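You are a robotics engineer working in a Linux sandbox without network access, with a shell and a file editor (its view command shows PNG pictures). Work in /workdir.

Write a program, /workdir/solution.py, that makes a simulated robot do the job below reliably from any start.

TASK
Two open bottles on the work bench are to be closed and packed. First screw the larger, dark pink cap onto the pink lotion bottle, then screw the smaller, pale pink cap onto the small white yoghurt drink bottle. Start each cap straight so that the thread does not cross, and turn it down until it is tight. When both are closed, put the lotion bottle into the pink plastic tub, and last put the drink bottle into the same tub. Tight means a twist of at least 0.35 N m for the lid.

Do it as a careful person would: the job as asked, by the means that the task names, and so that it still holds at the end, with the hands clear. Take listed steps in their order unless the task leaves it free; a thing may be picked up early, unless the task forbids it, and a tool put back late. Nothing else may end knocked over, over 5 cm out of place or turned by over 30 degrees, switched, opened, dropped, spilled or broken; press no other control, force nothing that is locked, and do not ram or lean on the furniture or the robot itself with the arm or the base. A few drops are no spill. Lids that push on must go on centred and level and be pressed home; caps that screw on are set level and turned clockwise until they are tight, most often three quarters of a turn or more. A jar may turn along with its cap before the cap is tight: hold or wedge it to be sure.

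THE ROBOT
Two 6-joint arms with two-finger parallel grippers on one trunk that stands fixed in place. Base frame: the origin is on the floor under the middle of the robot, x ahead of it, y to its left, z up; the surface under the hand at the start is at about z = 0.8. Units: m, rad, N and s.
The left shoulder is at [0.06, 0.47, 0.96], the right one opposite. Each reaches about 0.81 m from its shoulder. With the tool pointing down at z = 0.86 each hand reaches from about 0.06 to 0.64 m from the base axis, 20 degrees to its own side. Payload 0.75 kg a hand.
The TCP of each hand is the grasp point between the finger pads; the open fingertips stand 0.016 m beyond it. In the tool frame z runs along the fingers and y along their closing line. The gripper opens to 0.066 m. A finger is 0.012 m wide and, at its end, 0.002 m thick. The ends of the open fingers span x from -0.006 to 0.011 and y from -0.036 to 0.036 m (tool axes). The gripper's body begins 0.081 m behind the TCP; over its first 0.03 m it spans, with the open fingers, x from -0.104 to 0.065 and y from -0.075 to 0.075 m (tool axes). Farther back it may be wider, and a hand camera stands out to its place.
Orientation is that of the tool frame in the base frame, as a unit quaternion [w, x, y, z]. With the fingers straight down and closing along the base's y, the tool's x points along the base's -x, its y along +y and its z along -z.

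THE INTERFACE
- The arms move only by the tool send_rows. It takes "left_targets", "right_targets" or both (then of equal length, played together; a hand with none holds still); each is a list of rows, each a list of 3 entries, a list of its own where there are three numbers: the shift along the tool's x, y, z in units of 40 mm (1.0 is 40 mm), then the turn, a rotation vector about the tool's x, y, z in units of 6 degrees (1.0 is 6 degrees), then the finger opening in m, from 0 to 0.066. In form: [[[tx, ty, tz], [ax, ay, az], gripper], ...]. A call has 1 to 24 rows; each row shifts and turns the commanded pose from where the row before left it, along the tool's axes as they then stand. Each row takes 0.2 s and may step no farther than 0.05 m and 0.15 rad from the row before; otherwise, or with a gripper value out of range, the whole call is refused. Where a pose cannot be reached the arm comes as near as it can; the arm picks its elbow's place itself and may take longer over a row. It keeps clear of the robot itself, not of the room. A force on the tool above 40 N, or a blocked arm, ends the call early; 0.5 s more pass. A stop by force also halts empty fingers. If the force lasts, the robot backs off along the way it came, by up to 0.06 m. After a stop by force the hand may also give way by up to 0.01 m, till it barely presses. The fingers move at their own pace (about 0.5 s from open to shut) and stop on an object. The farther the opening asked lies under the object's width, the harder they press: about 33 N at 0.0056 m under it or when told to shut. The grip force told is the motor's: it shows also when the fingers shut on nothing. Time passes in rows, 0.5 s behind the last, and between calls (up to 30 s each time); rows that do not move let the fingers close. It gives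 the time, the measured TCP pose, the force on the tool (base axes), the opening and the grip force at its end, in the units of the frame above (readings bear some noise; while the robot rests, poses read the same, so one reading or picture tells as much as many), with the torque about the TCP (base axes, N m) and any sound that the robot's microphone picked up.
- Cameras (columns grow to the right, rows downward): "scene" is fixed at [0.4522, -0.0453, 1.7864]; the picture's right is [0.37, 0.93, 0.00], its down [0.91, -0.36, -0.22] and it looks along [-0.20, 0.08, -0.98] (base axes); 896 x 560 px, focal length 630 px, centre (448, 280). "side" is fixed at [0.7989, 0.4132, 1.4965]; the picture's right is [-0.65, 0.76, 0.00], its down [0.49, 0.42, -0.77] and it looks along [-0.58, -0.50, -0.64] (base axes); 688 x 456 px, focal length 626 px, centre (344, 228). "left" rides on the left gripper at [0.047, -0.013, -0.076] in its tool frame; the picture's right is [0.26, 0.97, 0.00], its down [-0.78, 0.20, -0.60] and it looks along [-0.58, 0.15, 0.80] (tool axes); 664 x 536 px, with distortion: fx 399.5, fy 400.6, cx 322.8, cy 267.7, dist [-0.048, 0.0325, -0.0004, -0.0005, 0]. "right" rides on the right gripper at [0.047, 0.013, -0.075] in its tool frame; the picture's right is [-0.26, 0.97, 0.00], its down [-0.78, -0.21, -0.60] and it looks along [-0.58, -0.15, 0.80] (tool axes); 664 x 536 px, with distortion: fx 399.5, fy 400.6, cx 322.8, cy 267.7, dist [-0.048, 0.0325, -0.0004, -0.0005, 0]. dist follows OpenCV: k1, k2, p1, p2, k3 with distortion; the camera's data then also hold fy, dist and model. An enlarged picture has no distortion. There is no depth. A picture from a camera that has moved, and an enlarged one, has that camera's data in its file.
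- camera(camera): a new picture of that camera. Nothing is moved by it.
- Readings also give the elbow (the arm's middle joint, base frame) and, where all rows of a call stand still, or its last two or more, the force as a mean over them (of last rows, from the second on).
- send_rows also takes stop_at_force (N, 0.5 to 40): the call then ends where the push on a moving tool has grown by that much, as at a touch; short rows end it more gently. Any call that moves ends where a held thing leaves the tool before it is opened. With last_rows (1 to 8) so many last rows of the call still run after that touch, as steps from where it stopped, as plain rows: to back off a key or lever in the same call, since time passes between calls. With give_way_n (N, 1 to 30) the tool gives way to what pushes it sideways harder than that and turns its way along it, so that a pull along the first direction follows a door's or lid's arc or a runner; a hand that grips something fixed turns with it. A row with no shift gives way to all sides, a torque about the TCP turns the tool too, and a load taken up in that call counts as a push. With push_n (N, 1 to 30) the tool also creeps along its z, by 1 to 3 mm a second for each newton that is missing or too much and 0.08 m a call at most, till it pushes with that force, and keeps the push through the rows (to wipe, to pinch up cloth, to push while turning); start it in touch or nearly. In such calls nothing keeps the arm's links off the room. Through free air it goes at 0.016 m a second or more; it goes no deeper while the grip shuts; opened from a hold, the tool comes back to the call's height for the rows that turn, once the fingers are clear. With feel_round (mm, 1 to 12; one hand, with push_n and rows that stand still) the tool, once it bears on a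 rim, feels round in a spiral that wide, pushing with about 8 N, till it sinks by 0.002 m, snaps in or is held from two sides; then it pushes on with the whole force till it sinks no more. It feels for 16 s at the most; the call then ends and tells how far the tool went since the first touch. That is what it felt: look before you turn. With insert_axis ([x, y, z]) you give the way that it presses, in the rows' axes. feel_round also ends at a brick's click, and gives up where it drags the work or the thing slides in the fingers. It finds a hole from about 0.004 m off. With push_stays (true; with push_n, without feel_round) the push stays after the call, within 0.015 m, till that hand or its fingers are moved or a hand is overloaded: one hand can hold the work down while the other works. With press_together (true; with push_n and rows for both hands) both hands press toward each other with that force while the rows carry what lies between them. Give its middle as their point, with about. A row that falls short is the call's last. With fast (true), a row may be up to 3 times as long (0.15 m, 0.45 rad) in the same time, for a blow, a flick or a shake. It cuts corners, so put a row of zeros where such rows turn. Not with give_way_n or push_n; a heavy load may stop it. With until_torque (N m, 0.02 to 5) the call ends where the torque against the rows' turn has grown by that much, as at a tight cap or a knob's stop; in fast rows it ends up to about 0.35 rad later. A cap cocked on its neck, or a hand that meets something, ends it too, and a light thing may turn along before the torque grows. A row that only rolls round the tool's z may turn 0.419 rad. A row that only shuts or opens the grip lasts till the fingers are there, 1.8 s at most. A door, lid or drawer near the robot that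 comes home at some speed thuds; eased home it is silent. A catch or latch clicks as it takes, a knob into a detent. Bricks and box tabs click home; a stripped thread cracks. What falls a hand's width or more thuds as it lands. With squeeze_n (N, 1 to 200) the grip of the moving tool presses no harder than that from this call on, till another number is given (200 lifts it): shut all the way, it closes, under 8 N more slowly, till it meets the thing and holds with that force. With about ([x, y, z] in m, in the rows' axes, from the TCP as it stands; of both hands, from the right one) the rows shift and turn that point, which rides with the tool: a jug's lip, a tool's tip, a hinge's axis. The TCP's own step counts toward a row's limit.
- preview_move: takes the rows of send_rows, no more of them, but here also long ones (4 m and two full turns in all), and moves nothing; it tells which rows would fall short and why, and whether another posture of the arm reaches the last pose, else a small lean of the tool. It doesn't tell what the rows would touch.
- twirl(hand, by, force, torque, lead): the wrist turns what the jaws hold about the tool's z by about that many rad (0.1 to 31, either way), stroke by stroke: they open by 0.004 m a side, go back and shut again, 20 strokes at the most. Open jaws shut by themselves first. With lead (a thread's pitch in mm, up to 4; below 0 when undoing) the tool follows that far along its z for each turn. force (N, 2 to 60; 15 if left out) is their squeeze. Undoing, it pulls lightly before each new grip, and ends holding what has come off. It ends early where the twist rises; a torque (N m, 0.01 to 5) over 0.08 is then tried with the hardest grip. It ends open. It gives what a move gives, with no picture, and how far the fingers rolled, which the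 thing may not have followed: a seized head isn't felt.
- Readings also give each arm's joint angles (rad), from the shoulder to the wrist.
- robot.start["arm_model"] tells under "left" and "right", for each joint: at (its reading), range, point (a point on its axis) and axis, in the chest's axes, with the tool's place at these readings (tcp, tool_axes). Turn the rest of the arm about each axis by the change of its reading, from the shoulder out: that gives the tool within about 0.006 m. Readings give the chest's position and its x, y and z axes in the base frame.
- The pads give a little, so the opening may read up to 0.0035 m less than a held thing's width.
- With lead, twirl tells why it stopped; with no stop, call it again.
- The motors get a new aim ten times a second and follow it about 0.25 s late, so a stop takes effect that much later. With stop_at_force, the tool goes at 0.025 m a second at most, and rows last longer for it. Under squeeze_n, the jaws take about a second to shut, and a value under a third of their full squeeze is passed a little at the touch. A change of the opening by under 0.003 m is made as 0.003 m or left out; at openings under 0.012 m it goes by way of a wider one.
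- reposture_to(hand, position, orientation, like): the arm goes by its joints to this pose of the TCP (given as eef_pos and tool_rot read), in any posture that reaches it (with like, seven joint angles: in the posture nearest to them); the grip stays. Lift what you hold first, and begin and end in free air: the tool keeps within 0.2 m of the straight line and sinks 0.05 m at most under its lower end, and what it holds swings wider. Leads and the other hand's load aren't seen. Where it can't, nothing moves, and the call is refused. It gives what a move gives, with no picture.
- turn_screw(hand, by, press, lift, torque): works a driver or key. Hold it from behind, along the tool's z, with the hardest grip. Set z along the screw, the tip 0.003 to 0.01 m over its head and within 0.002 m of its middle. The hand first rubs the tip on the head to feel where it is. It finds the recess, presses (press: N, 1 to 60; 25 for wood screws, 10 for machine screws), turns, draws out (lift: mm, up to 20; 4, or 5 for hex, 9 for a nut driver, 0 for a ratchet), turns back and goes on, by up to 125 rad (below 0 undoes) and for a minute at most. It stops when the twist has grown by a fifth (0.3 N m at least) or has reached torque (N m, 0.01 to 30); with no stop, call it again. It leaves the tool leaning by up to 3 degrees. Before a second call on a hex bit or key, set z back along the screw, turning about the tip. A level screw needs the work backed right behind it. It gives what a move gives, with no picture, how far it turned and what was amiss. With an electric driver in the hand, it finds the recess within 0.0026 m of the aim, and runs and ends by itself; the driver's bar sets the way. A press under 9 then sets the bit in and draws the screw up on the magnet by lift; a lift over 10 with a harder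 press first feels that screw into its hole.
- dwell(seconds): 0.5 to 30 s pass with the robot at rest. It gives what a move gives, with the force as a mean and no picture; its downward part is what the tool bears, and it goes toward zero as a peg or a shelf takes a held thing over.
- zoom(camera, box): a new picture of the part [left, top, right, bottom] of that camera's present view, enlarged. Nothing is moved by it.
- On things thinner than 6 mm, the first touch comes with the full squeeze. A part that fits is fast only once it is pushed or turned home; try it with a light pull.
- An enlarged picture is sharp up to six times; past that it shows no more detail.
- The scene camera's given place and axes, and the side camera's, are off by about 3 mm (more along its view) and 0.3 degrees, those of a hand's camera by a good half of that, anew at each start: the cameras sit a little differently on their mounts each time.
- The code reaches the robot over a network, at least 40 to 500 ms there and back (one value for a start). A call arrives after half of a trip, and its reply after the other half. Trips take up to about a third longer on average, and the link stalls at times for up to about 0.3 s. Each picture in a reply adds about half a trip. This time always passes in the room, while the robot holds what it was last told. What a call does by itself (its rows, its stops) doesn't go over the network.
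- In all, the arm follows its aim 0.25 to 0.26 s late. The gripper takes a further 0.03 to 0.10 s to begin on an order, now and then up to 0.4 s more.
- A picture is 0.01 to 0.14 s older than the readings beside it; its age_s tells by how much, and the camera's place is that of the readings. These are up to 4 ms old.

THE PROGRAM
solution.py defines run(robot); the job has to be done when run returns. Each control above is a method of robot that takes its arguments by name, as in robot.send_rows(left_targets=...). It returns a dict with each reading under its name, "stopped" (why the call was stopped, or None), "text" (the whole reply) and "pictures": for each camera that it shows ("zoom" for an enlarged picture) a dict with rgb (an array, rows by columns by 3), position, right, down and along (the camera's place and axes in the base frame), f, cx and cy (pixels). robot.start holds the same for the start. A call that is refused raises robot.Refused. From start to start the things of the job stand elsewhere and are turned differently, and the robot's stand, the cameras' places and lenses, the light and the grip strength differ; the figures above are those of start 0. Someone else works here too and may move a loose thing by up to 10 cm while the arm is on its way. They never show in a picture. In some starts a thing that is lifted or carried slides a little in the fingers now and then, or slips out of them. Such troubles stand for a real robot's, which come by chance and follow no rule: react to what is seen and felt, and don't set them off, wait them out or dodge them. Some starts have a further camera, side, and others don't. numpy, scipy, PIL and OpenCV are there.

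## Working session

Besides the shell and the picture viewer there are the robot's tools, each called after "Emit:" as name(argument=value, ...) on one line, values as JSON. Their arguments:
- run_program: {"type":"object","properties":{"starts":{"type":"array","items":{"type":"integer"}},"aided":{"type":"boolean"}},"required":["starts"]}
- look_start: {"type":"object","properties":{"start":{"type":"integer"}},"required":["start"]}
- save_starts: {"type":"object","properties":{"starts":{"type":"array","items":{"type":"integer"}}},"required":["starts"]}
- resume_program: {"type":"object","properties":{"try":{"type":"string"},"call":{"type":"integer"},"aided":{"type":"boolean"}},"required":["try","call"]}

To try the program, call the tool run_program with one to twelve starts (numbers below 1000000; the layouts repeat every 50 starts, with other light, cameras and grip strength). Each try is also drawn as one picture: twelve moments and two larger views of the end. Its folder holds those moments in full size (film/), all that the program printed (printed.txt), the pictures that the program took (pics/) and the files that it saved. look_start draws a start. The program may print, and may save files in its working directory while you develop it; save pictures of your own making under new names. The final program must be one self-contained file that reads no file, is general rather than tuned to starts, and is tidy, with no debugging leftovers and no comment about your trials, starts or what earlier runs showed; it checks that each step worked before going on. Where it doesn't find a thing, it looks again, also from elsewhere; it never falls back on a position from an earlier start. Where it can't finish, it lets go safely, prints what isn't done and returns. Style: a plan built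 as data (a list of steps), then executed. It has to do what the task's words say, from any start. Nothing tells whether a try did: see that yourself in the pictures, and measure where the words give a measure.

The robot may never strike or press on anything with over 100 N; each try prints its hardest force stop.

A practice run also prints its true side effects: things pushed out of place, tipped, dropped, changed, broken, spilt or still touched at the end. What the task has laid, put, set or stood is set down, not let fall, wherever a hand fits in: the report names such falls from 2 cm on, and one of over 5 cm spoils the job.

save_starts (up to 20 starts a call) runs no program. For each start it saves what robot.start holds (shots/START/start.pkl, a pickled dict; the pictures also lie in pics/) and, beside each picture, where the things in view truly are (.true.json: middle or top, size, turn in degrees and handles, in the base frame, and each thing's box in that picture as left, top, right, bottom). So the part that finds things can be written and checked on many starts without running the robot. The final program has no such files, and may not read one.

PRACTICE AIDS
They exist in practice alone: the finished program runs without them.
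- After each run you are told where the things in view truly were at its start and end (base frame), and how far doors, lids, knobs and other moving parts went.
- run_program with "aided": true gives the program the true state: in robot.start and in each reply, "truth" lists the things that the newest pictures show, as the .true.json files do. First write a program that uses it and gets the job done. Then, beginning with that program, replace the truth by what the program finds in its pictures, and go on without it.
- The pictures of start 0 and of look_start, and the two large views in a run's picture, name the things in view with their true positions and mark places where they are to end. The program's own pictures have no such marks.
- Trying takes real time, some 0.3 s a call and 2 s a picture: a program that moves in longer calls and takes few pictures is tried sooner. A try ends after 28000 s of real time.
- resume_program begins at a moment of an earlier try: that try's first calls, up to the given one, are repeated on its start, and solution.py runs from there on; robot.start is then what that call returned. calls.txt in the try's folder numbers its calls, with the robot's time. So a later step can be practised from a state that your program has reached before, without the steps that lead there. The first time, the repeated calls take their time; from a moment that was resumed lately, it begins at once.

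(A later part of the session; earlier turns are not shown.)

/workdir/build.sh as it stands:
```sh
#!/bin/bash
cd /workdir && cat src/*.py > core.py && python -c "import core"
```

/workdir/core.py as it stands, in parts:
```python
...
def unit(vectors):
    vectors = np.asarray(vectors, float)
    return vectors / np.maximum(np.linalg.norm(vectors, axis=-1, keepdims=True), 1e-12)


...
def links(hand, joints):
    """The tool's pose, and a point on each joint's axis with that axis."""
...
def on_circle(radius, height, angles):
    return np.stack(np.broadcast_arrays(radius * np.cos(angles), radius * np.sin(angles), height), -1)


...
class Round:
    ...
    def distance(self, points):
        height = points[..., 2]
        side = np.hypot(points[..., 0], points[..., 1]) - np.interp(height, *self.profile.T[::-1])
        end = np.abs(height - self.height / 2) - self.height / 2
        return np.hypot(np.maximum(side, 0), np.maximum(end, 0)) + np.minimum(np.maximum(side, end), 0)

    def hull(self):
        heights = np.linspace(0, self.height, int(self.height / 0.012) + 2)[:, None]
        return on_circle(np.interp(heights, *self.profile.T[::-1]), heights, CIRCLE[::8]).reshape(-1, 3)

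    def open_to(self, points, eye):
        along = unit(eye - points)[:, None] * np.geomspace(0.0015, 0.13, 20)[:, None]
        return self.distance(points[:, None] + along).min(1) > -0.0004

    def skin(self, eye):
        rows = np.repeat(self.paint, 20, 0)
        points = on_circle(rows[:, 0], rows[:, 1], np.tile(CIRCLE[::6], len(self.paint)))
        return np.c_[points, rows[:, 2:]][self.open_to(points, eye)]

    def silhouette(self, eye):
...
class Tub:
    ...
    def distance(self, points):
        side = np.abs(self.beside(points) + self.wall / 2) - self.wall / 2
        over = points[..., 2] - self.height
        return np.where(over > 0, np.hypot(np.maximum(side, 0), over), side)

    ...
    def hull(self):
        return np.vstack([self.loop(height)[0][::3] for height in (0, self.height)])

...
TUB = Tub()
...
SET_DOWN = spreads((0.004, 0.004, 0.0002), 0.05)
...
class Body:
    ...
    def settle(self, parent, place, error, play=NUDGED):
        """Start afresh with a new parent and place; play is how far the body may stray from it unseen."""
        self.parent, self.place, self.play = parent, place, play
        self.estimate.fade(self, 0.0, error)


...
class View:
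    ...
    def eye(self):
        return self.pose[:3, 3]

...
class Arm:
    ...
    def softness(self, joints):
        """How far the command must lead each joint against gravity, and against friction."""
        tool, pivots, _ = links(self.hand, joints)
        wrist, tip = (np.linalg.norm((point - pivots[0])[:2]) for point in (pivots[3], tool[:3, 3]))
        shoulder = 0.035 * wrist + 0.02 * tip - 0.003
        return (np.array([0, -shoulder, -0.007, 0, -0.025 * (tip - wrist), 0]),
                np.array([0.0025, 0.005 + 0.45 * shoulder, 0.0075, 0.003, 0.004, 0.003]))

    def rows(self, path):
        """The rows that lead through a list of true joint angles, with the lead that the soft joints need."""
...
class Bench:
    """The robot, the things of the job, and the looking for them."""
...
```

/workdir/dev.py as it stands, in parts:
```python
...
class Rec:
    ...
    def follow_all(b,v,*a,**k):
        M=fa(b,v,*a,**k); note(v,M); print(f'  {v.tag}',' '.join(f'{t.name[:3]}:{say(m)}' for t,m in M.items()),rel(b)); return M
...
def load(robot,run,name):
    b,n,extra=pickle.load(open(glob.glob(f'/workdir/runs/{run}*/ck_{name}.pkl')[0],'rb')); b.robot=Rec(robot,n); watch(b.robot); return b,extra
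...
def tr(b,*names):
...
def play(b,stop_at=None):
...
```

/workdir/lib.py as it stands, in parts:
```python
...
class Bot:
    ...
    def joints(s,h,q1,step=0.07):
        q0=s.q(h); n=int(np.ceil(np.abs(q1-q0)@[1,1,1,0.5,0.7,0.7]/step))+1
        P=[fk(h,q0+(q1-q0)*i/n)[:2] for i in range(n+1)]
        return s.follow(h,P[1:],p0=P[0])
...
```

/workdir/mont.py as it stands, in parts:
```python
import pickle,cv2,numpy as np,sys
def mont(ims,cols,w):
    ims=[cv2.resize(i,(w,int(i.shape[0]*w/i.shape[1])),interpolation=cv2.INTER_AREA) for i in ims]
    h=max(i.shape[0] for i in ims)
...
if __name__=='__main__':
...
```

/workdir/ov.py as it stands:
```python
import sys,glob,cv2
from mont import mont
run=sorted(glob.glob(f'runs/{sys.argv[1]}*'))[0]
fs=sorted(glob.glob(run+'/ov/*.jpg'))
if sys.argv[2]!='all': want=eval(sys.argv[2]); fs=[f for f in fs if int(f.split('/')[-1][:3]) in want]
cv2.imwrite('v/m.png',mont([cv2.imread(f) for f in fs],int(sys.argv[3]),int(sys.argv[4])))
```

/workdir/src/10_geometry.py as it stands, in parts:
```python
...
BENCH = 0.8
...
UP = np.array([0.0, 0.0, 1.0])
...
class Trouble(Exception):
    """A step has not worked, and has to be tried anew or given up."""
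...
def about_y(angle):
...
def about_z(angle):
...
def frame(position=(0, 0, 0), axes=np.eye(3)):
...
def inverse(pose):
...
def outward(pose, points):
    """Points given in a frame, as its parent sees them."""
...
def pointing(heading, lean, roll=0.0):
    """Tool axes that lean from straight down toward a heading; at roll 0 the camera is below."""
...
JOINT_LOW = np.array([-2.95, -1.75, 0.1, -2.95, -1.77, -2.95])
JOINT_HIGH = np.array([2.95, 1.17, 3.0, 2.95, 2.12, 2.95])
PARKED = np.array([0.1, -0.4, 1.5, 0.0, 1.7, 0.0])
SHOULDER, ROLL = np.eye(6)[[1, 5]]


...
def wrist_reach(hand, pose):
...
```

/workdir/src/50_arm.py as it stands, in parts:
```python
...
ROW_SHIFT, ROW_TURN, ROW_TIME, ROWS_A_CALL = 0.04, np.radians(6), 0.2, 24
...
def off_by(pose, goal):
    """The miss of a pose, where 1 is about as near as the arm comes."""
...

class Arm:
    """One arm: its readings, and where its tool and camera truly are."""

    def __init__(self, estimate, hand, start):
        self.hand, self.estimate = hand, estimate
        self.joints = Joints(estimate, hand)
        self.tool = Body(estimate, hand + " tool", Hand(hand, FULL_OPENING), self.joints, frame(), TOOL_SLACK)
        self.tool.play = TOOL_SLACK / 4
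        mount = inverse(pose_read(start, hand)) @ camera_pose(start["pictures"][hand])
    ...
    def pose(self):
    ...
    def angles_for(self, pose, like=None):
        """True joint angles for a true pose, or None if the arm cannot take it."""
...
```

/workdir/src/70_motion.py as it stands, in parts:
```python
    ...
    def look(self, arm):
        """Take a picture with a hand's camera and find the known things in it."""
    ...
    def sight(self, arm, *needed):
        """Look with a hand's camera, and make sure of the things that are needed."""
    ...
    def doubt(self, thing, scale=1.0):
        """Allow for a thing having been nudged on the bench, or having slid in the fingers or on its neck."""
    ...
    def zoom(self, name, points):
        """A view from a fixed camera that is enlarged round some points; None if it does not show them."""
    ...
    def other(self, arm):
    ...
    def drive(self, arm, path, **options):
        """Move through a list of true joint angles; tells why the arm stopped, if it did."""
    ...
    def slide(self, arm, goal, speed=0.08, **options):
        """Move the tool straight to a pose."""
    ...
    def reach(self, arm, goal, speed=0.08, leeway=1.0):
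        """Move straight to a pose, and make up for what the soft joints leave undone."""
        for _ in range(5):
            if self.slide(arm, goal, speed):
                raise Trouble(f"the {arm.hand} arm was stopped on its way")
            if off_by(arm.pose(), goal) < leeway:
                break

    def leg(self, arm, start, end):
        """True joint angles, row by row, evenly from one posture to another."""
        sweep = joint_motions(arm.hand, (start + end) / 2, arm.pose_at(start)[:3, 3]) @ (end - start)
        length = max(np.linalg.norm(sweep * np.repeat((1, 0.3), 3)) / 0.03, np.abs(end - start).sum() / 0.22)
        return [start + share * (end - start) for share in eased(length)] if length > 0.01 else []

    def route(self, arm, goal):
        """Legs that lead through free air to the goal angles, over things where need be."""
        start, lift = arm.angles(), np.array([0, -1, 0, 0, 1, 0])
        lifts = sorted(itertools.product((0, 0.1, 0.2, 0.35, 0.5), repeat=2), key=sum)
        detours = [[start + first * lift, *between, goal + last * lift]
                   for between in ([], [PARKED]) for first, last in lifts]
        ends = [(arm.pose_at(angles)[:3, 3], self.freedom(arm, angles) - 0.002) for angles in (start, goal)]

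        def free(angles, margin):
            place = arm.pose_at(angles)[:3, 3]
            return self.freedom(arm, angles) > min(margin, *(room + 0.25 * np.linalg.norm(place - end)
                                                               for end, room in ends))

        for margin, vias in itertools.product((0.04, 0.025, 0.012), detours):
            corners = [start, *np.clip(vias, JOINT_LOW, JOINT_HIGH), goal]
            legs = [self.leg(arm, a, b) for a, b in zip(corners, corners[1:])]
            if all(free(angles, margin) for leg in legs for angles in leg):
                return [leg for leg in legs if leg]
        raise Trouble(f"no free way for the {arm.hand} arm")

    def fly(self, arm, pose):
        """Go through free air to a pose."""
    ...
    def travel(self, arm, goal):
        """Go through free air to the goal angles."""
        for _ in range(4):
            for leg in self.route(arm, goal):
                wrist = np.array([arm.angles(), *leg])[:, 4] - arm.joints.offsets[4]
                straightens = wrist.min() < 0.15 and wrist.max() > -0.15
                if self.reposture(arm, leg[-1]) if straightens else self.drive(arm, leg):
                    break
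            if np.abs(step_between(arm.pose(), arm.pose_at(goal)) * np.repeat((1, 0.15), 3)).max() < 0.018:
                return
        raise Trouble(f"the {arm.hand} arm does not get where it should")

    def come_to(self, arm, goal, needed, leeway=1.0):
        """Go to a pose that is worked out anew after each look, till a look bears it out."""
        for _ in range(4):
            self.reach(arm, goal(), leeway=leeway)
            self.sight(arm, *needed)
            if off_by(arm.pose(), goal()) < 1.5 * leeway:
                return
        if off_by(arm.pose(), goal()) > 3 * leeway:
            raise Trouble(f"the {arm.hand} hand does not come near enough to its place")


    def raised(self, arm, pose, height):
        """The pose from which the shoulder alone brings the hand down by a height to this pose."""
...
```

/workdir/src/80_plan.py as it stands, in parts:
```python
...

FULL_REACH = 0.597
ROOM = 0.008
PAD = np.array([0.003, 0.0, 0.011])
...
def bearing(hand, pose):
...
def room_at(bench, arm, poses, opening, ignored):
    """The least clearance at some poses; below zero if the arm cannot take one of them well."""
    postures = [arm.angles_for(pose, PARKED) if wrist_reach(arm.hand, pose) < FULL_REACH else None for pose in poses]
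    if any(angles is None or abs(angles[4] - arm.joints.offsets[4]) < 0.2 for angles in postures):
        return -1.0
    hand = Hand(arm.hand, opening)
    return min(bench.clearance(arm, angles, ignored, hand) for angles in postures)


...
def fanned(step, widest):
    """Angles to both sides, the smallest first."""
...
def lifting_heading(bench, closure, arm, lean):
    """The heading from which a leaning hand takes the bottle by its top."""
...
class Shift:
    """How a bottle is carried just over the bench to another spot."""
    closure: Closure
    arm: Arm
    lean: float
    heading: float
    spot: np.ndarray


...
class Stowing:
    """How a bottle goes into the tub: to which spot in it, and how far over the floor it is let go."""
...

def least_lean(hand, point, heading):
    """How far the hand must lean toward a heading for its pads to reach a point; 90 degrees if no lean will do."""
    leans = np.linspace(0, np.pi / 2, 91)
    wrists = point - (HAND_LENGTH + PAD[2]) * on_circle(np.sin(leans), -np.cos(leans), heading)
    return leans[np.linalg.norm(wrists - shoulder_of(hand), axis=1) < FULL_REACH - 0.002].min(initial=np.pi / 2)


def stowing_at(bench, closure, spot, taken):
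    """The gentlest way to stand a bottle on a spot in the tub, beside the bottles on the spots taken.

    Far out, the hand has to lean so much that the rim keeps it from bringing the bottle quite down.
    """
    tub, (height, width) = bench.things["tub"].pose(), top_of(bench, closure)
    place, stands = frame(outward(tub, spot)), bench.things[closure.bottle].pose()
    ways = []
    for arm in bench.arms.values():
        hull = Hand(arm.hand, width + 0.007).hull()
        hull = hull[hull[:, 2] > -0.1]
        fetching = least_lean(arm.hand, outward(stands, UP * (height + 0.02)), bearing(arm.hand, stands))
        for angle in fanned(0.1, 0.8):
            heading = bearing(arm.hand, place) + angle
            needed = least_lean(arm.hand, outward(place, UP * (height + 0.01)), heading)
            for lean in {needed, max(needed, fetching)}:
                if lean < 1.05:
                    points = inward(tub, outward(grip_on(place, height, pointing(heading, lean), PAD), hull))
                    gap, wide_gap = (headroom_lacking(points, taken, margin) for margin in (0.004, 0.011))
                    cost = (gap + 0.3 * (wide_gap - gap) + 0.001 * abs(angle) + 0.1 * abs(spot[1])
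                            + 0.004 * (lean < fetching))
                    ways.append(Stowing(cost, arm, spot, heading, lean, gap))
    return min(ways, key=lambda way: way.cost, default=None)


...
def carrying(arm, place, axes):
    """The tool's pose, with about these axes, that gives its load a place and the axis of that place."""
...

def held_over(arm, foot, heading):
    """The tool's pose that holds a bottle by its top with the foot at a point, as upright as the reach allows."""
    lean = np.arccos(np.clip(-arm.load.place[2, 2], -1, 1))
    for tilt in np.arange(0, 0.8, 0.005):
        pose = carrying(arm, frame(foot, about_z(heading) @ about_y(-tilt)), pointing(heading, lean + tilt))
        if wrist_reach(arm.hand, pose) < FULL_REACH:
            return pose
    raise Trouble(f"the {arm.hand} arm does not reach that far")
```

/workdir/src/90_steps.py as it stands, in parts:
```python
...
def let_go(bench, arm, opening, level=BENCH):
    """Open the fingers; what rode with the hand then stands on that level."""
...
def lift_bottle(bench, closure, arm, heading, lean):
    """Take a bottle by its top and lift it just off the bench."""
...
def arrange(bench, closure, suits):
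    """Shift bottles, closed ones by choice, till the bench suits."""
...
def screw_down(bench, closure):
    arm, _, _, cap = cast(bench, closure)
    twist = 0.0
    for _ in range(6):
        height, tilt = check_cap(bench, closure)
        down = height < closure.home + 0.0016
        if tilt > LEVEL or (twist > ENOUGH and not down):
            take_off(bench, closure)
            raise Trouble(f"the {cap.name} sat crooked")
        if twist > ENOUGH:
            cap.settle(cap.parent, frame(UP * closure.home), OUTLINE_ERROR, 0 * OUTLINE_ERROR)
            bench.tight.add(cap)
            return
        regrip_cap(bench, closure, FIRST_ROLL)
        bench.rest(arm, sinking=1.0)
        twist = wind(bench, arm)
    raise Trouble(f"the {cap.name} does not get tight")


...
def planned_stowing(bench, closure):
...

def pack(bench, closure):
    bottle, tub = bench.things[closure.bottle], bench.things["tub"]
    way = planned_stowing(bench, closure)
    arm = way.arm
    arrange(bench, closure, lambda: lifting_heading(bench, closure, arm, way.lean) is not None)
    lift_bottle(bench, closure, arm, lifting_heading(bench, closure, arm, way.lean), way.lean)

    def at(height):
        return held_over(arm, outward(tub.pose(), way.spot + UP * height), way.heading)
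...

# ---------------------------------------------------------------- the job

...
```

```bash
cd /workdir && python3 - <<'E'
import re
def sub(path,old,new,count=1):
    s=open(path).read()
    assert s.count(old)>=1,(path,old)
    open(path,'w').write(s.replace(old,new) if count==0 else s.replace(old,new,count))

sub('src/10_geometry.py','''SHOULDER, ROLL = np.eye(6)[[1, 5]]
''','''SHOULDER, ELBOW, PITCH_JOINT, ROLL = np.eye(6)[[1, 2, 4, 5]]
EASY_REACH, EASY_ELBOW, FULL_REACH = 0.565, 0.95, 0.597
''')
sub('src/70_motion.py','''        for _ in range(5):
            if self.slide(arm, goal, speed):
                raise Trouble(f"the {arm.hand} arm was stopped on its way")
            if off_by(arm.pose(), goal) < leeway:
                break
''','''        for _ in range(5):
            stopped = self.slide(arm, goal, speed)
            if off_by(arm.pose(), goal) < leeway:
                return
        if stopped:
            raise Trouble(f"the {arm.hand} arm was stopped on its way")
''')
sub('src/70_motion.py','''        start, lift = arm.angles(), np.array([0, -1, 0, 0, 1, 0])
        lifts = sorted(itertools.product((0, 0.1, 0.2, 0.35, 0.5), repeat=2), key=sum)
        detours = [[start + first * lift, *between, goal + last * lift]
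                   for between in ([], [PARKED]) for first, last in lifts]
''','''        start, lift = arm.angles(), PITCH_JOINT - SHOULDER
        leaving, arriving = unstretching(start), unstretching(goal)[::-1]
        lifts = sorted(itertools.product((0, 0.1, 0.2, 0.35, 0.5), repeat=2), key=sum)
        detours = [[leaving[-1] + first * lift, *between, arriving[0] + last * lift]
                   for between in ([], [PARKED]) for first, last in lifts]
''')
sub('src/70_motion.py','corners = [start, *np.clip(vias, JOINT_LOW, JOINT_HIGH), goal]','corners = [*leaving, *np.clip(vias, JOINT_LOW, JOINT_HIGH), *arriving]')
sub('src/70_motion.py','''    def leg(self, arm, start, end):
        """True joint angles, row by row, evenly from one posture to another."""''','''    def leg(self, arm, start, end, speed=0.15):
        """True joint angles, row by row, evenly from one posture to another."""''')
sub('src/70_motion.py','np.repeat((1, 0.3), 3)) / 0.03,','np.repeat((1, 0.3), 3)) / (speed * ROW_TIME),')
sub('src/70_motion.py','''        for _ in range(4):
            for leg in self.route''','''        for _ in range(6):
            for leg in self.route''')
sub('src/70_motion.py','''to its place")


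    def raised''','''to its place")

    def raised''')
sub('src/50_arm.py','''class Arm:''','''def unstretching(angles):
    """Postures from these angles up and over to an easy bend of the elbow.

    In a stretched arm, the friction of shoulder and elbow reads as a force that is large enough to stop
    the robot when the two turn against each other. On this way they turn in the same sense.
    """
    bend = EASY_ELBOW - angles[2]
    if bend < 0.06:
        return [angles]
    top = angles + (bend / 2 + 0.04) * (PITCH_JOINT - SHOULDER) + 0.04 * (PITCH_JOINT - ELBOW)
    return [angles, top, top + 0.05 * (SHOULDER - PITCH_JOINT) + (bend + 0.04) * (ELBOW - PITCH_JOINT)]


class Arm:''')
sub('src/80_plan.py','FULL_REACH = 0.597\n','')
sub('src/80_plan.py','if wrist_reach(arm.hand, pose) < FULL_REACH else None for','if wrist_reach(arm.hand, pose) < EASY_REACH else None for')
sub('src/80_plan.py','def least_lean(hand, point, heading):','def least_lean(hand, point, heading, reach=EASY_REACH):')
sub('src/80_plan.py','< FULL_REACH - 0.002].min','< reach - 0.002].min')
sub('src/80_plan.py','''    lean: float
    gap: float
''','''    lean: float
    gap: float
    reach: float
''')
sub('src/80_plan.py','''        for angle in fanned(0.1, 0.8):
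            heading = bearing(arm.hand, place) + angle
            needed = least_lean(arm.hand, outward(place, UP * (height + 0.01)), heading)
''','''        for angle, reach in itertools.product(fanned(0.13, 0.8), (EASY_REACH, FULL_REACH)):
            heading = bearing(arm.hand, place) + angle
            needed = max(0.2, least_lean(arm.hand, outward(place, UP * (height + 0.01)), heading, reach))
''')
sub('src/80_plan.py','''                            + 0.004 * (lean < fetching))
                    ways.append(Stowing(cost, arm, spot, heading, lean, gap))''','''                            + 0.004 * (lean < fetching) + 0.1 * (reach - EASY_REACH))
                    ways.append(Stowing(cost, arm, spot, heading, lean, gap, reach))''')
s=open('src/80_plan.py').read()
s=s[:s.index('def held_over')]+'''def held_over(arm, foot, heading, reach):
    """The tool's pose that holds a bottle by its top with the foot at a point, as upright as a reach allows."""
    lean = np.arccos(np.clip(-arm.load.place[2, 2], -1, 1))

    def tilted(tilt):
        return carrying(arm, frame(foot, about_z(heading) @ about_y(-tilt)), pointing(heading, lean + tilt))

    tilts = np.linspace(0.8, 0, 41)
    reaches = np.maximum.accumulate([wrist_reach(arm.hand, tilted(tilt)) for tilt in tilts])
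    return tilted(np.interp(reach, reaches, tilts))
'''
open('src/80_plan.py','w').write(s)

s=open('src/90_steps.py').read()
a,b=s.index('def pack(bench'),s.index('# ---------------------------------------------------------------- the job')
s=s[:a]+'''def sink_into_tub(bench, way, height):
    """Bring the bottle's foot to a height over its spot. The elbow bends a little as the shoulder sinks."""
    arm = way.arm
    for _ in range(5):
        if not bench.drive(arm, bench.leg(arm, arm.angles(), stowing_angles(bench, way, height), speed=0.06)):
            return
    raise Trouble(f"the {arm.hand} arm was stopped over the tub")


def stowing_angles(bench, way, height):
    foot = outward(bench.things["tub"].pose(), way.spot + UP * height)
    angles = way.arm.angles_for(held_over(way.arm, foot, way.heading, way.reach + 0.025 * (height - way.gap)), PARKED)
    if angles is None:
        raise Trouble(f"the {way.arm.hand} arm does not reach into the tub")
    return angles


def pack(bench, closure):
    bottle, tub = bench.things[closure.bottle], bench.things["tub"]
    way = planned_stowing(bench, closure)
    arm = way.arm
    arrange(bench, closure, lambda: lifting_heading(bench, closure, arm, way.lean) is not None)
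    lift_bottle(bench, closure, arm, lifting_heading(bench, closure, arm, way.lean), way.lean)
    heading = bearing(arm.hand, tub.pose())
    bench.fly(arm, frame(tub.pose()[:3, 3] + on_circle(-0.26, 0.27, heading), pointing(heading, 0.2)))
    for thing in (bottle, tub):
        bench.doubt(thing)
    bench.sight(arm, bottle, tub)
    bench.travel(arm, stowing_angles(bench, way, TUB.height + 0.025))
    bench.doubt(bottle)
    bench.sight(arm, bottle)
    for name in bench.fixed:
        bench.follow_all(bench.zoom(name, outward(tub.pose(), TUB.hull() * 1.6)))
    for height in (0.11, way.gap + 0.05, way.gap + 0.014):
        sink_into_tub(bench, way, height)
        bench.doubt(bottle)
        bench.sight(arm, bottle)
    sink_into_tub(bench, way, way.gap - 0.001)
    leaving = stowing_angles(bench, way, way.gap + 0.07)
    bench.look(arm)
    let_go(bench, arm, arm.width + 0.011, BENCH + TUB.floor)
    bottle.settle(tub, inverse(tub.pose()) @ bottle.pose(), SET_DOWN)
    bench.look(arm)
    bench.drive(arm, bench.leg(arm, arm.angles(), leaving, speed=0.08))
    bench.travel(arm, PARKED)
    bench.follow_all(bench.zoom("scene", outward(tub.pose(), TUB.hull() * 1.6)))


'''+s[b:]
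open('src/90_steps.py','w').write(s)
E
cat > solution.py <<'E'
import sys; sys.path.insert(0,'/workdir')
from dev import *
def run(robot):
    sys.stdout=open('log.txt','w',buffering=1); b,_=load(robot,'031','put_the_lotion_bottle_into_the_tub')
    tk=core.Bench.take
    def take(b,r,a):
        print('   ',b.robot.n,a.hand,'F',r[a.hand+'_force'],'q',r[a.hand+'_joint angles'][1:4:2],'tcp',r[a.hand+'_eef_pos'], tr(b,'lot','yog') )
        return tk(b,r,a)
    core.Bench.take=take
    ps=core.planned_stowing
    def planned(b,c): w=ps(b,c); print(w); return w
    core.planned_stowing=planned
    play(b)
E
./build.sh; (OMP_NUM_THREADS=1 python3 p3.py "range(0,50,2)" > a.txt & OMP_NUM_THREADS=1 python3 p3.py "range(1,50,2)" > b.txt; wait); sort -n a.txt b.txt
```

```text
0 :  0.1s
1 : [lot: move lot 122 l25] [dri: move dri 19 r15]  0.2s
2 : [lot: move lot 32 l15] [dri: move dri 32 r15]  0.3s
3 : [lot: move lot 55 l15]  1.1s
4 :  0.1s
5 : [lot: move lot 112 l25]  0.5s
6 : [lot: move lot 15 l15] [dri: move dri 164 l15]  0.4s
7 :  0.0s
8 : [lot: move lot 27 l15] [dri: move dri 119 l35]  0.5s
9 : [lot: move lot 50 l15]  0.1s
10 : [dri: move dri 59 l15]  0.2s
11 : [lot: move lot 38 l15] [dri: move dri 65 r15]  0.2s
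12 : [lot: move lot 83 l15]  1.2s
13 : [lot: move lot 57 l15]  0.2s
14 : [lot: move lot 30 l15] [dri: move dri 20 r15]  0.1s
15 : [dri: move dri 41 r15]  0.2s
16 :  0.1s
17 : [lot: move lot 46 l15] [dri: move dri 21 r15]  0.3s
18 :  0.1s
19 : [lot: move lot 86 l25]  0.2s
20 : [dri: move dri 26 r15]  0.2s
21 : [lot: move lot 34 l15]  0.0s
22 : [lot: move lot 95 l25] [dri: move dri 22 r15]  0.2s
23 : [lot: move lot 33 l15]  0.1s
24 :  0.0s
25 : [lot: move lot 82 r15]  0.1s
26 : [lot: move lot 37 l15]  0.1s
27 : [lot: move lot 104 l25]  0.3s
28 : [lot: move lot 71 l15]  0.1s
29 :  0.0s
30 : [lot: move lot 30 l15] [dri: move dri 39 r15]  0.7s
31 : [lot: move lot 110 l15] [dri: move dri 50 l15]  1.0s
32 : [lot: move lot 72 l15]  0.1s
33 :  0.1s
34 : [lot: move lot 28 l15]  0.1s
35 : [lot: move lot 12 l15]  0.1s
36 : [lot: move lot 60 l15]  0.8s
37 : [dri: move dri 60 r15]  0.1s
38 :  0.0s
39 : [lot: move lot 139 l15]  1.6s
40 : [lot: move lot 59 l15]  0.8s
41 : [dri: move dri 34 r15]  0.2s
42 : [lot: move lot 133 l35] [dri: move dri 20 l15]  0.4s
43 : [dri: move dri 60 r15]  0.3s
44 : [lot: move lot 25 l15]  0.1s
45 : [dri: move dri 31 r15]  0.1s
46 :  0.1s
47 : lot FAIL [dri: move dri 78 l15]  10.6s
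48 : [dri: move dri 25 r15]  0.2s
49 : [dri: move dri 9 l15]  0.1s
```

Emit:
resume_program(try="031_start0", call=222, aided=true)

```text
start 0: the program ran to its end; ended at 326 s after 35 calls; force stops 0; side effects: lotion/cap is still touched; lotion does not stay where it was left; lotion/cap does not stay where it was left; picture: runs/035_start0/film.png
truly, at the start (base frame, m): lotion bottle middle [0.367, 0.138, 0.858], turned 14.0 degrees; yoghurt drink middle [0.375, -0.056, 0.851], turned 66.0 degrees; pink strainer tub top [0.534, -0.083, 0.804], turned 171.0 degrees; lid middle [0.3, 0.18, 0.81], turned -90.0 degrees; lid middle [0.3, -0.2, 0.805], turned -90.0 degrees; pink strainer tub middle [0.534, -0.083, 0.876], turned 171.0 degrees; stiff noodle dough bar middle [0.5, 0.31, 0.821], turned -86.0 degrees
truly, at the end (base frame, m): lotion bottle middle [0.558, -0.079, 0.876], turned 32.0 degrees; yoghurt drink middle [0.376, -0.058, 0.851], turned 63.0 degrees; pink strainer tub top [0.534, -0.083, 0.804], turned 171.0 degrees; lid middle [0.557, -0.079, 0.928], turned -67.0 degrees; pink strainer tub middle [0.534, -0.083, 0.876], turned 171.0 degrees; lid middle [0.376, -0.058, 0.902], turned 162.0 degrees; cup sealer power switch middle [0.627, -0.205, 0.817], turned to -10.0 degrees (shut -10.0, open 10.0); cup sealer lever middle [0.725, -0.25, 1.033], turned to -0.0 degrees (shut 0.0, open 44.0); sesame mill drawer middle [0.794, -0.05, 0.835], slid to 0.0 (shut 0.0, open 0.074); cake press lever middle [0.726, 0.12, 0.977], turned to -0.0 degrees (shut 0.0, open 44.0); sesame mill crank middle [0.82, -0.106, 0.978], turned to -0.0 degrees (shut 0.0, open 360.0); sesame mill middle [0.82, -0.05, 0.865], turned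 -90.0 degrees; cup sealer middle [0.777, -0.25, 0.887], turned -90.0 degrees; mung bean cake press middle [0.755, 0.12, 0.85], turned -90.0 degrees; takeaway cup middle [0.62, -0.44, 0.848], turned -90.0 degrees; chilled bean paste portion middle [0.63, 0.28, 0.828], turned -90.0 degrees
truly, parts that move: noodle press crank turns from 0 (shut) to 360 (open) degrees: 0 at the start, 0 to 0 on the way, 0 at the end; cake press lever turns from 0 (shut) to 44 (open) degrees: -0 at the start, -0 to -0 on the way, -0 at the end; cup sealer power switch turns from -10 (shut) to 10 (open) degrees: -10 at the start, -10 to -10 on the way, -10 at the end; cup sealer lever turns from 0 (shut) to 44 (open) degrees: -0 at the start, -0 to -0 on the way, -0 at the end; sesame mill crank turns from 0 (shut) to 360 (open) degrees: -0 at the start, -0 to -0 on the way, -0 at the end; sesame mill drawer slides from 0 (shut) to 74 (open) mm: 0 at the start, 0 to 0 on the way, 0 at the end
```

```bash
cd /workdir && cut -c1-220 runs/035*/log.txt
```

```text
=== STEP put the lotion bottle into the tub t 276.5
CHECKPOINT put_the_lotion_bottle_into_the_tub call 222
Stowing(cost=np.float64(0.00618491442729472), arm=<core.Arm object at 0x7f9a5f3f5f90>, spot=array([0.02, 0.01, 0.  ]), heading=np.float64(1.4423216075539347), lean=np.float64(0.7155849933176751), gap=np.float64(0.0), rea
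    223 right F [-9.3, -18.5, -5.1] q [0.436, 1.166] tcp [0.3101, 0.0237, 1.0109] lot 366,139,800 y13 t0  | yog 376,-58,800 y63 t0 
  224_right lar:0.86/0.85/1.00 lot:0.72/0.97/0.76 
    225 right F [-11.0, -21.8, -8.7] q [0.447, 1.152] tcp [0.3108, 0.0258, 1.011] lot 366,139,800 y13 t0  | yog 376,-58,800 y63 t0 
    226 right F [-10.9, -21.4, -2.4] q [0.609, 1.089] tcp [0.3539, 0.1042, 0.9794] lot 366,139,800 y13 t0  | yog 376,-58,800 y63 t0 
  227_right lar:0.91/0.90/1.00 
    228 right F [-14.0, -24.1, -1.7] q [0.726, 1.002] tcp [0.366, 0.1237, 0.9451] lot 366,139,800 y13 t0  | yog 376,-58,800 y63 t0 
    229 right F [13.7, 24.2, 0.2] q [0.726, 1.007] tcp [0.367, 0.1243, 0.9435] lot 366,139,800 y13 t0  | yog 376,-58,800 y63 t0 
    230 right F [13.5, 27.2, -1.0] q [0.726, 1.019] tcp [0.3656, 0.1217, 0.9385] lot 366,139,800 y13 t0  | yog 376,-58,800 y63 t0 
  231_right lar:0.84/0.91/1.00 lot:0.90/0.97/0.20 
    232 right F [-12.9, -25.1, -0.9] q [0.78, 0.974] tcp [0.3689, 0.1294, 0.9219] lot 366,139,800 y13 t0  | yog 376,-58,800 y63 t0 
  233_right lar:0.82/0.94/1.00 lot:0.89/0.95/0.27 
    234 right F [0.3, -1.4, -1.5] q [0.78, 0.972] tcp [0.3667, 0.1302, 0.9219] lot 366,139,800 y13 t0  | yog 376,-58,800 y63 t0 
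    235 right F [9.4, 17.6, 4.5] q [0.78, 0.974] tcp [0.3667, 0.1303, 0.9218] lot 365,140,800 y13 t1  | yog 376,-58,800 y63 t0 
    236 right F [-0.8, -2.2, -10.2] q [0.778, 0.972] tcp [0.3655, 0.1285, 0.9218] lot 363,138,800 y13 t1  | yog 376,-58,800 y63 t0 
    237 right F [-2.0, -5.4, -10.9] q [0.777, 0.958] tcp [0.3634, 0.1304, 0.9264] lot 361,140,804 y13 t1  | yog 376,-58,800 y63 t0 
    238 right F [3.8, 6.3, -7.5] q [0.777, 0.958] tcp [0.3642, 0.1301, 0.9267] lot 362,139,805 y13 t1  | yog 376,-58,800 y63 t0 
    239 right F [3.7, 6.0, -7.1] q [0.777, 0.956] tcp [0.3657, 0.13, 0.9276] lot 363,139,806 y13 t1  | yog 376,-58,800 y63 t0 
  240_right lar:0.84/0.92/0.66 lot:0.78/0.96/0.27  est [ -0.   -0.2 -16.2] t0.0 bt0.5 true [  0.   1. -16.] ct1 bt1 bz806
    241 right F [-0.6, -1.5, -12.2] q [0.604, 0.949] tcp [0.3509, 0.098, 1.0174] lot 348,105,895 y13 t3  | yog 376,-58,800 y63 t0 
    242 right F [11.5, 10.6, 5.8] q [-0.267, 1.707] tcp [0.3009, -0.2715, 1.1078] lot 281,-285,981 y-14 t28  | yog 376,-58,800 y63 t0 
    243 right F [-2.1, -0.9, 2.5] q [-0.176, 1.717] tcp [0.3245, -0.2535, 1.0785] lot 305,-267,952 y-14 t28  | yog 376,-58,800 y63 t0 
  244_right lar:0.74/1.00/0.67 dri:0.84/0.97/0.62 tub:0.86/1.00/0.48 lot:0.98/0.92/0.28 sma:1.00/0.89/0.18  est [ -5.9  -5.2 -14.3] t0.1 bt28.8 true [ 18.  16. -24.] ct28 bt28 bz952
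    245 right F [-24.7, -9.0, -11.9] q [0.463, 0.939] tcp [0.5196, -0.1297, 1.1442] lot 522,-105,1014 y34 t16  | yog 376,-58,800 y63 t0 
    246 right F [-7.7, -3.5, -1.2] q [0.555, 0.941] tcp [0.5497, -0.1188, 1.0983] lot 551,-94,968 y30 t16  | yog 376,-58,800 y63 t0 
    247 right F [4.6, 2.8, -5.9] q [0.513, 0.846] tcp [0.5248, -0.1243, 1.1479] lot 528,-98,1018 y36 t16  | yog 376,-58,800 y63 t0 
    248 right F [-3.2, -2.2, 1.2] q [0.571, 0.88] tcp [0.5486, -0.1194, 1.1082] lot 551,-94,978 y32 t16  | yog 376,-58,800 y63 t0 
  249_right lar:0.66/0.29/0.64 lot:0.79/0.93/0.28  est [  0.6   4.2 -15.7] t0.1 bt15.1 true [ -2. -14. -17.] ct16 bt16 bz978
  250_scene sma:0.82/0.88/0.79 tub:1.00/0.96/0.71 lar:0.95/1.00/0.66 lot:0.67/1.00/0.66 dri:0.83/0.89/0.55  est [  0.6   4.4 -15.7] t0.0 bt15.8 true [ -2. -14. -17.] ct16 bt16 bz978
  251_side sma:1.00/0.99/0.84 tub:0.76/1.00/0.93 lot:0.85/0.89/0.80 dri:0.86/0.88/0.76 lar:0.57/1.00/0.70  est [  0.6   4.4 -15.7] t0.0 bt15.8 true [ -2. -14. -17.] ct16 bt16 bz978
    252 right F [-2.6, -3.1, 1.7] q [0.656, 0.901] tcp [0.5537, -0.1005, 1.0349] lot 554,-84,906 y32 t8  | yog 376,-58,800 y63 t0 
  253_right lar:0.68/0.29/0.64 lot:0.83/0.90/0.29  est [  0.2   2.1 -16.2] t0.0 bt7.4 true [ -1.  -7. -16.] ct8 bt8 bz906
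    254 right F [-1.2, -2.0, 2.8] q [0.731, 0.904] tcp [0.5552, -0.0886, 0.9805] lot 555,-79,854 y33 t2  | yog 376,-58,800 y63 t0 
  255_right lar:0.60/0.29/0.64 lot:0.85/0.63/0.29  est [  0.    0.6 -16.3] t0.0 bt2.3 true [ -1.  -2. -16.] ct2 bt2 bz854
    256 right F [-1.2, -1.9, 1.4] q [0.771, 0.934] tcp [0.5578, -0.0855, 0.9441] lot 558,-79,818 y32 t1  | yog 376,-58,800 y63 t0 
  257_right lar:1.00/0.19/0.26 tub:0.71/1.00/0.13  est [  0.2  -0.  -16.3] t0.0 bt0.7 true [ -1.   0. -16.] ct1 bt1 bz818
Traceback (most recent call last):
  File "/workdir/dev.py", line 70, in play
    step.action(b,step.closure)
    ~~~~~~~~~~~^^^^^^^^^^^^^^^^
  File "/workdir/core.py", line 1855, in pack
    bench.sight(arm, bottle)
    ~~~~~~~~~~~^^^^^^^^^^^^^
  File "/workdir/core.py", line 1012, in sight
    raise Trouble(f"the {thing.name} is not where it was")
core.Trouble: the lotion bottle is not where it was
```

```bash
cd /workdir && python3 ov.py 035 "[233,240,244,249,250,251,253,255,257]" 3 520
```

```text
(no output)
```

View /workdir/v/m.png

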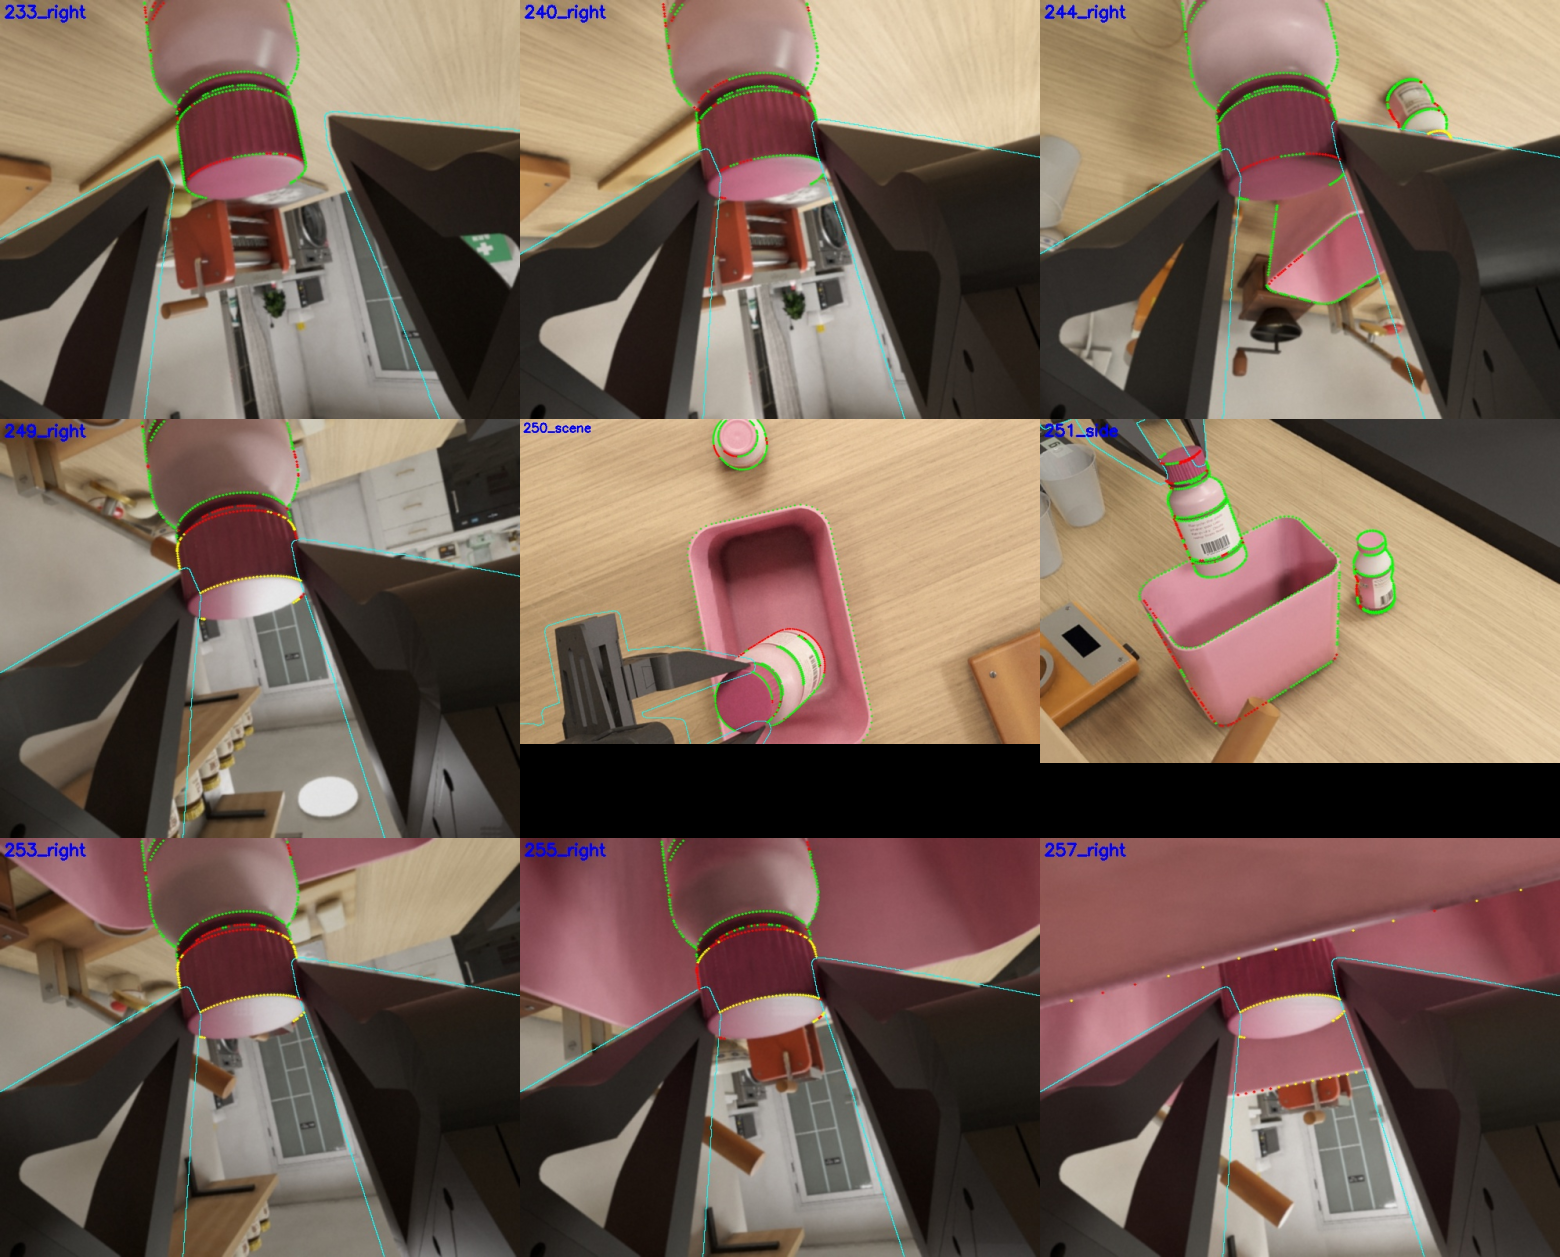

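```bash
cd /workdir && cat > ed.py <<'E'
def sub(path,old,new):
    path='/workdir/src/'+[p for p in __import__('os').listdir('/workdir/src') if p.startswith(str(path))][0]
    s=open(path).read()
    assert s.count(old)==1,(path,s.count(old),old)
    open(path,'w').write(s.replace(old,new))
def between(path,first,following,new):
    "replace from `first` up to (not including) `following`"
    path='/workdir/src/'+[p for p in __import__('os').listdir('/workdir/src') if p.startswith(str(path))][0]
    s=open(path).read()
    assert s.count(first)==1,(path,s.count(first),first)
    a=s.index(first); b=s.index(following,a+1) if following else len(s)
    open(path,'w').write(s[:a]+new+s[b:])
E
python3 - <<'E'
from ed import *
sub(20,'''        return np.c_[points, rows[:, 2:]][self.open_to(points, eye)]
''','''        facing = self.distance(points + 0.003 * unit(eye - points)) > self.distance(points) + 0.0012
        return np.c_[points, rows[:, 2:]][facing & self.open_to(points, eye)]
''')
between(90,'''    heading = bearing(arm.hand, tub.pose())
    bench.fly(arm, frame(tub''','''    sink_into_tub(bench, way, way.gap - 0.001)''','''    bench.fly(arm, bench.raised(arm, arm.pose(), TUB.height + 0.025))
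    bench.travel(arm, stowing_angles(bench, way, TUB.height + 0.025))
    for thing in (bottle, tub):
        bench.doubt(thing)
    bench.sight(arm, bottle)
    for name in bench.fixed:
        bench.follow_all(bench.zoom(name, outward(tub.pose(), TUB.hull() * 1.6)))
    for height in (0.11, way.gap + 0.05, way.gap + 0.014):
        sink_into_tub(bench, way, height)
        bench.doubt(bottle)
        bench.look(arm)
''')
sub(90,'''    bench.look(arm)
    let_go(bench, arm, arm.width + 0.011''','''    let_go(bench, arm, arm.width + 0.011''')
E
cat > solution.py <<'E'
import sys; sys.path.insert(0,'/workdir')
from dev import *
def run(robot):
    sys.stdout=open('log.txt','w',buffering=1); b,_=load(robot,'031','put_the_lotion_bottle_into_the_tub')
    def note(a,before,aim):
        a.aim=aim; g,f=a.softness(a.joints.read); gone=a.joints.read-before; s=np.sign(gone)*(abs(gone)>0.01)
        tool,p,_=core.links(a.hand,a.joints.read)
        print('   ',b.robot.n,'L' if a.load else '-',np.where(s!=0,(aim-a.joints.read-g-s*f)*1e3,np.nan).round(0),s[[1,2,4]],'r',np.array([np.linalg.norm((tool[:3,3]-p[i])[:2]) for i in (1,2,4)]).round(2),tr(b,'lot','yog'))
    core.Arm.note_move=note
    ps=core.planned_stowing
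    def planned(b,c): w=ps(b,c); print(w.arm.hand,w.spot*1e3,w.heading,w.lean,w.gap,w.reach); return w
    core.planned_stowing=planned
    play(b)
E
./build.sh
```

```text
(no output)
```

Emit:
resume_program(try="031_start0", call=222, aided=true)

```text
start 0: the program ran to its end; ended at 322 s after 53 calls; force stops 0; side effects: none; picture: runs/036_start0/film.png
truly, at the start (base frame, m): lotion bottle middle [0.367, 0.138, 0.858], turned 14.0 degrees; yoghurt drink middle [0.375, -0.056, 0.851], turned 66.0 degrees; pink strainer tub top [0.534, -0.083, 0.804], turned 171.0 degrees; lid middle [0.3, 0.18, 0.81], turned -90.0 degrees; lid middle [0.3, -0.2, 0.805], turned -90.0 degrees; pink strainer tub middle [0.534, -0.083, 0.876], turned 171.0 degrees; stiff noodle dough bar middle [0.5, 0.31, 0.821], turned -86.0 degrees
truly, at the end (base frame, m): lotion bottle middle [0.366, 0.139, 0.858], turned 13.0 degrees; yoghurt drink middle [0.376, -0.058, 0.851], turned 63.0 degrees; pink strainer tub top [0.534, -0.083, 0.804], turned 171.0 degrees; lid middle [0.366, 0.139, 0.91], turned -87.0 degrees; lid middle [0.376, -0.058, 0.902], turned 162.0 degrees; stiff noodle dough bar middle [0.5, 0.31, 0.821], turned -86.0 degrees; stiff noodle dough bar middle [0.555, 0.31, 0.821], turned -91.0 degrees; pink strainer tub middle [0.534, -0.083, 0.876], turned 171.0 degrees; pastry board middle [0.57, 0.305, 0.806], turned -90.0 degrees; chilled bean paste portion middle [0.63, 0.28, 0.828], turned -90.0 degrees; chilled bean paste portion middle [0.63, 0.33, 0.828], turned -90.0 degrees; cake press lever middle [0.726, 0.12, 0.977], turned to -0.0 degrees (shut 0.0, open 44.0); mung bean cake press middle [0.755, 0.12, 0.85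], turned -90.0 degrees; cup sealer power switch middle [0.627, -0.205, 0.817], turned to -10.0 degrees (shut -10.0, open 10.0)
truly, parts that move: noodle press crank turns from 0 (shut) to 360 (open) degrees: 0 at the start, 0 to 0 on the way, 0 at the end; cake press lever turns from 0 (shut) to 44 (open) degrees: -0 at the start, -0 to -0 on the way, -0 at the end; cup sealer power switch turns from -10 (shut) to 10 (open) degrees: -10 at the start, -10 to -10 on the way, -10 at the end
```

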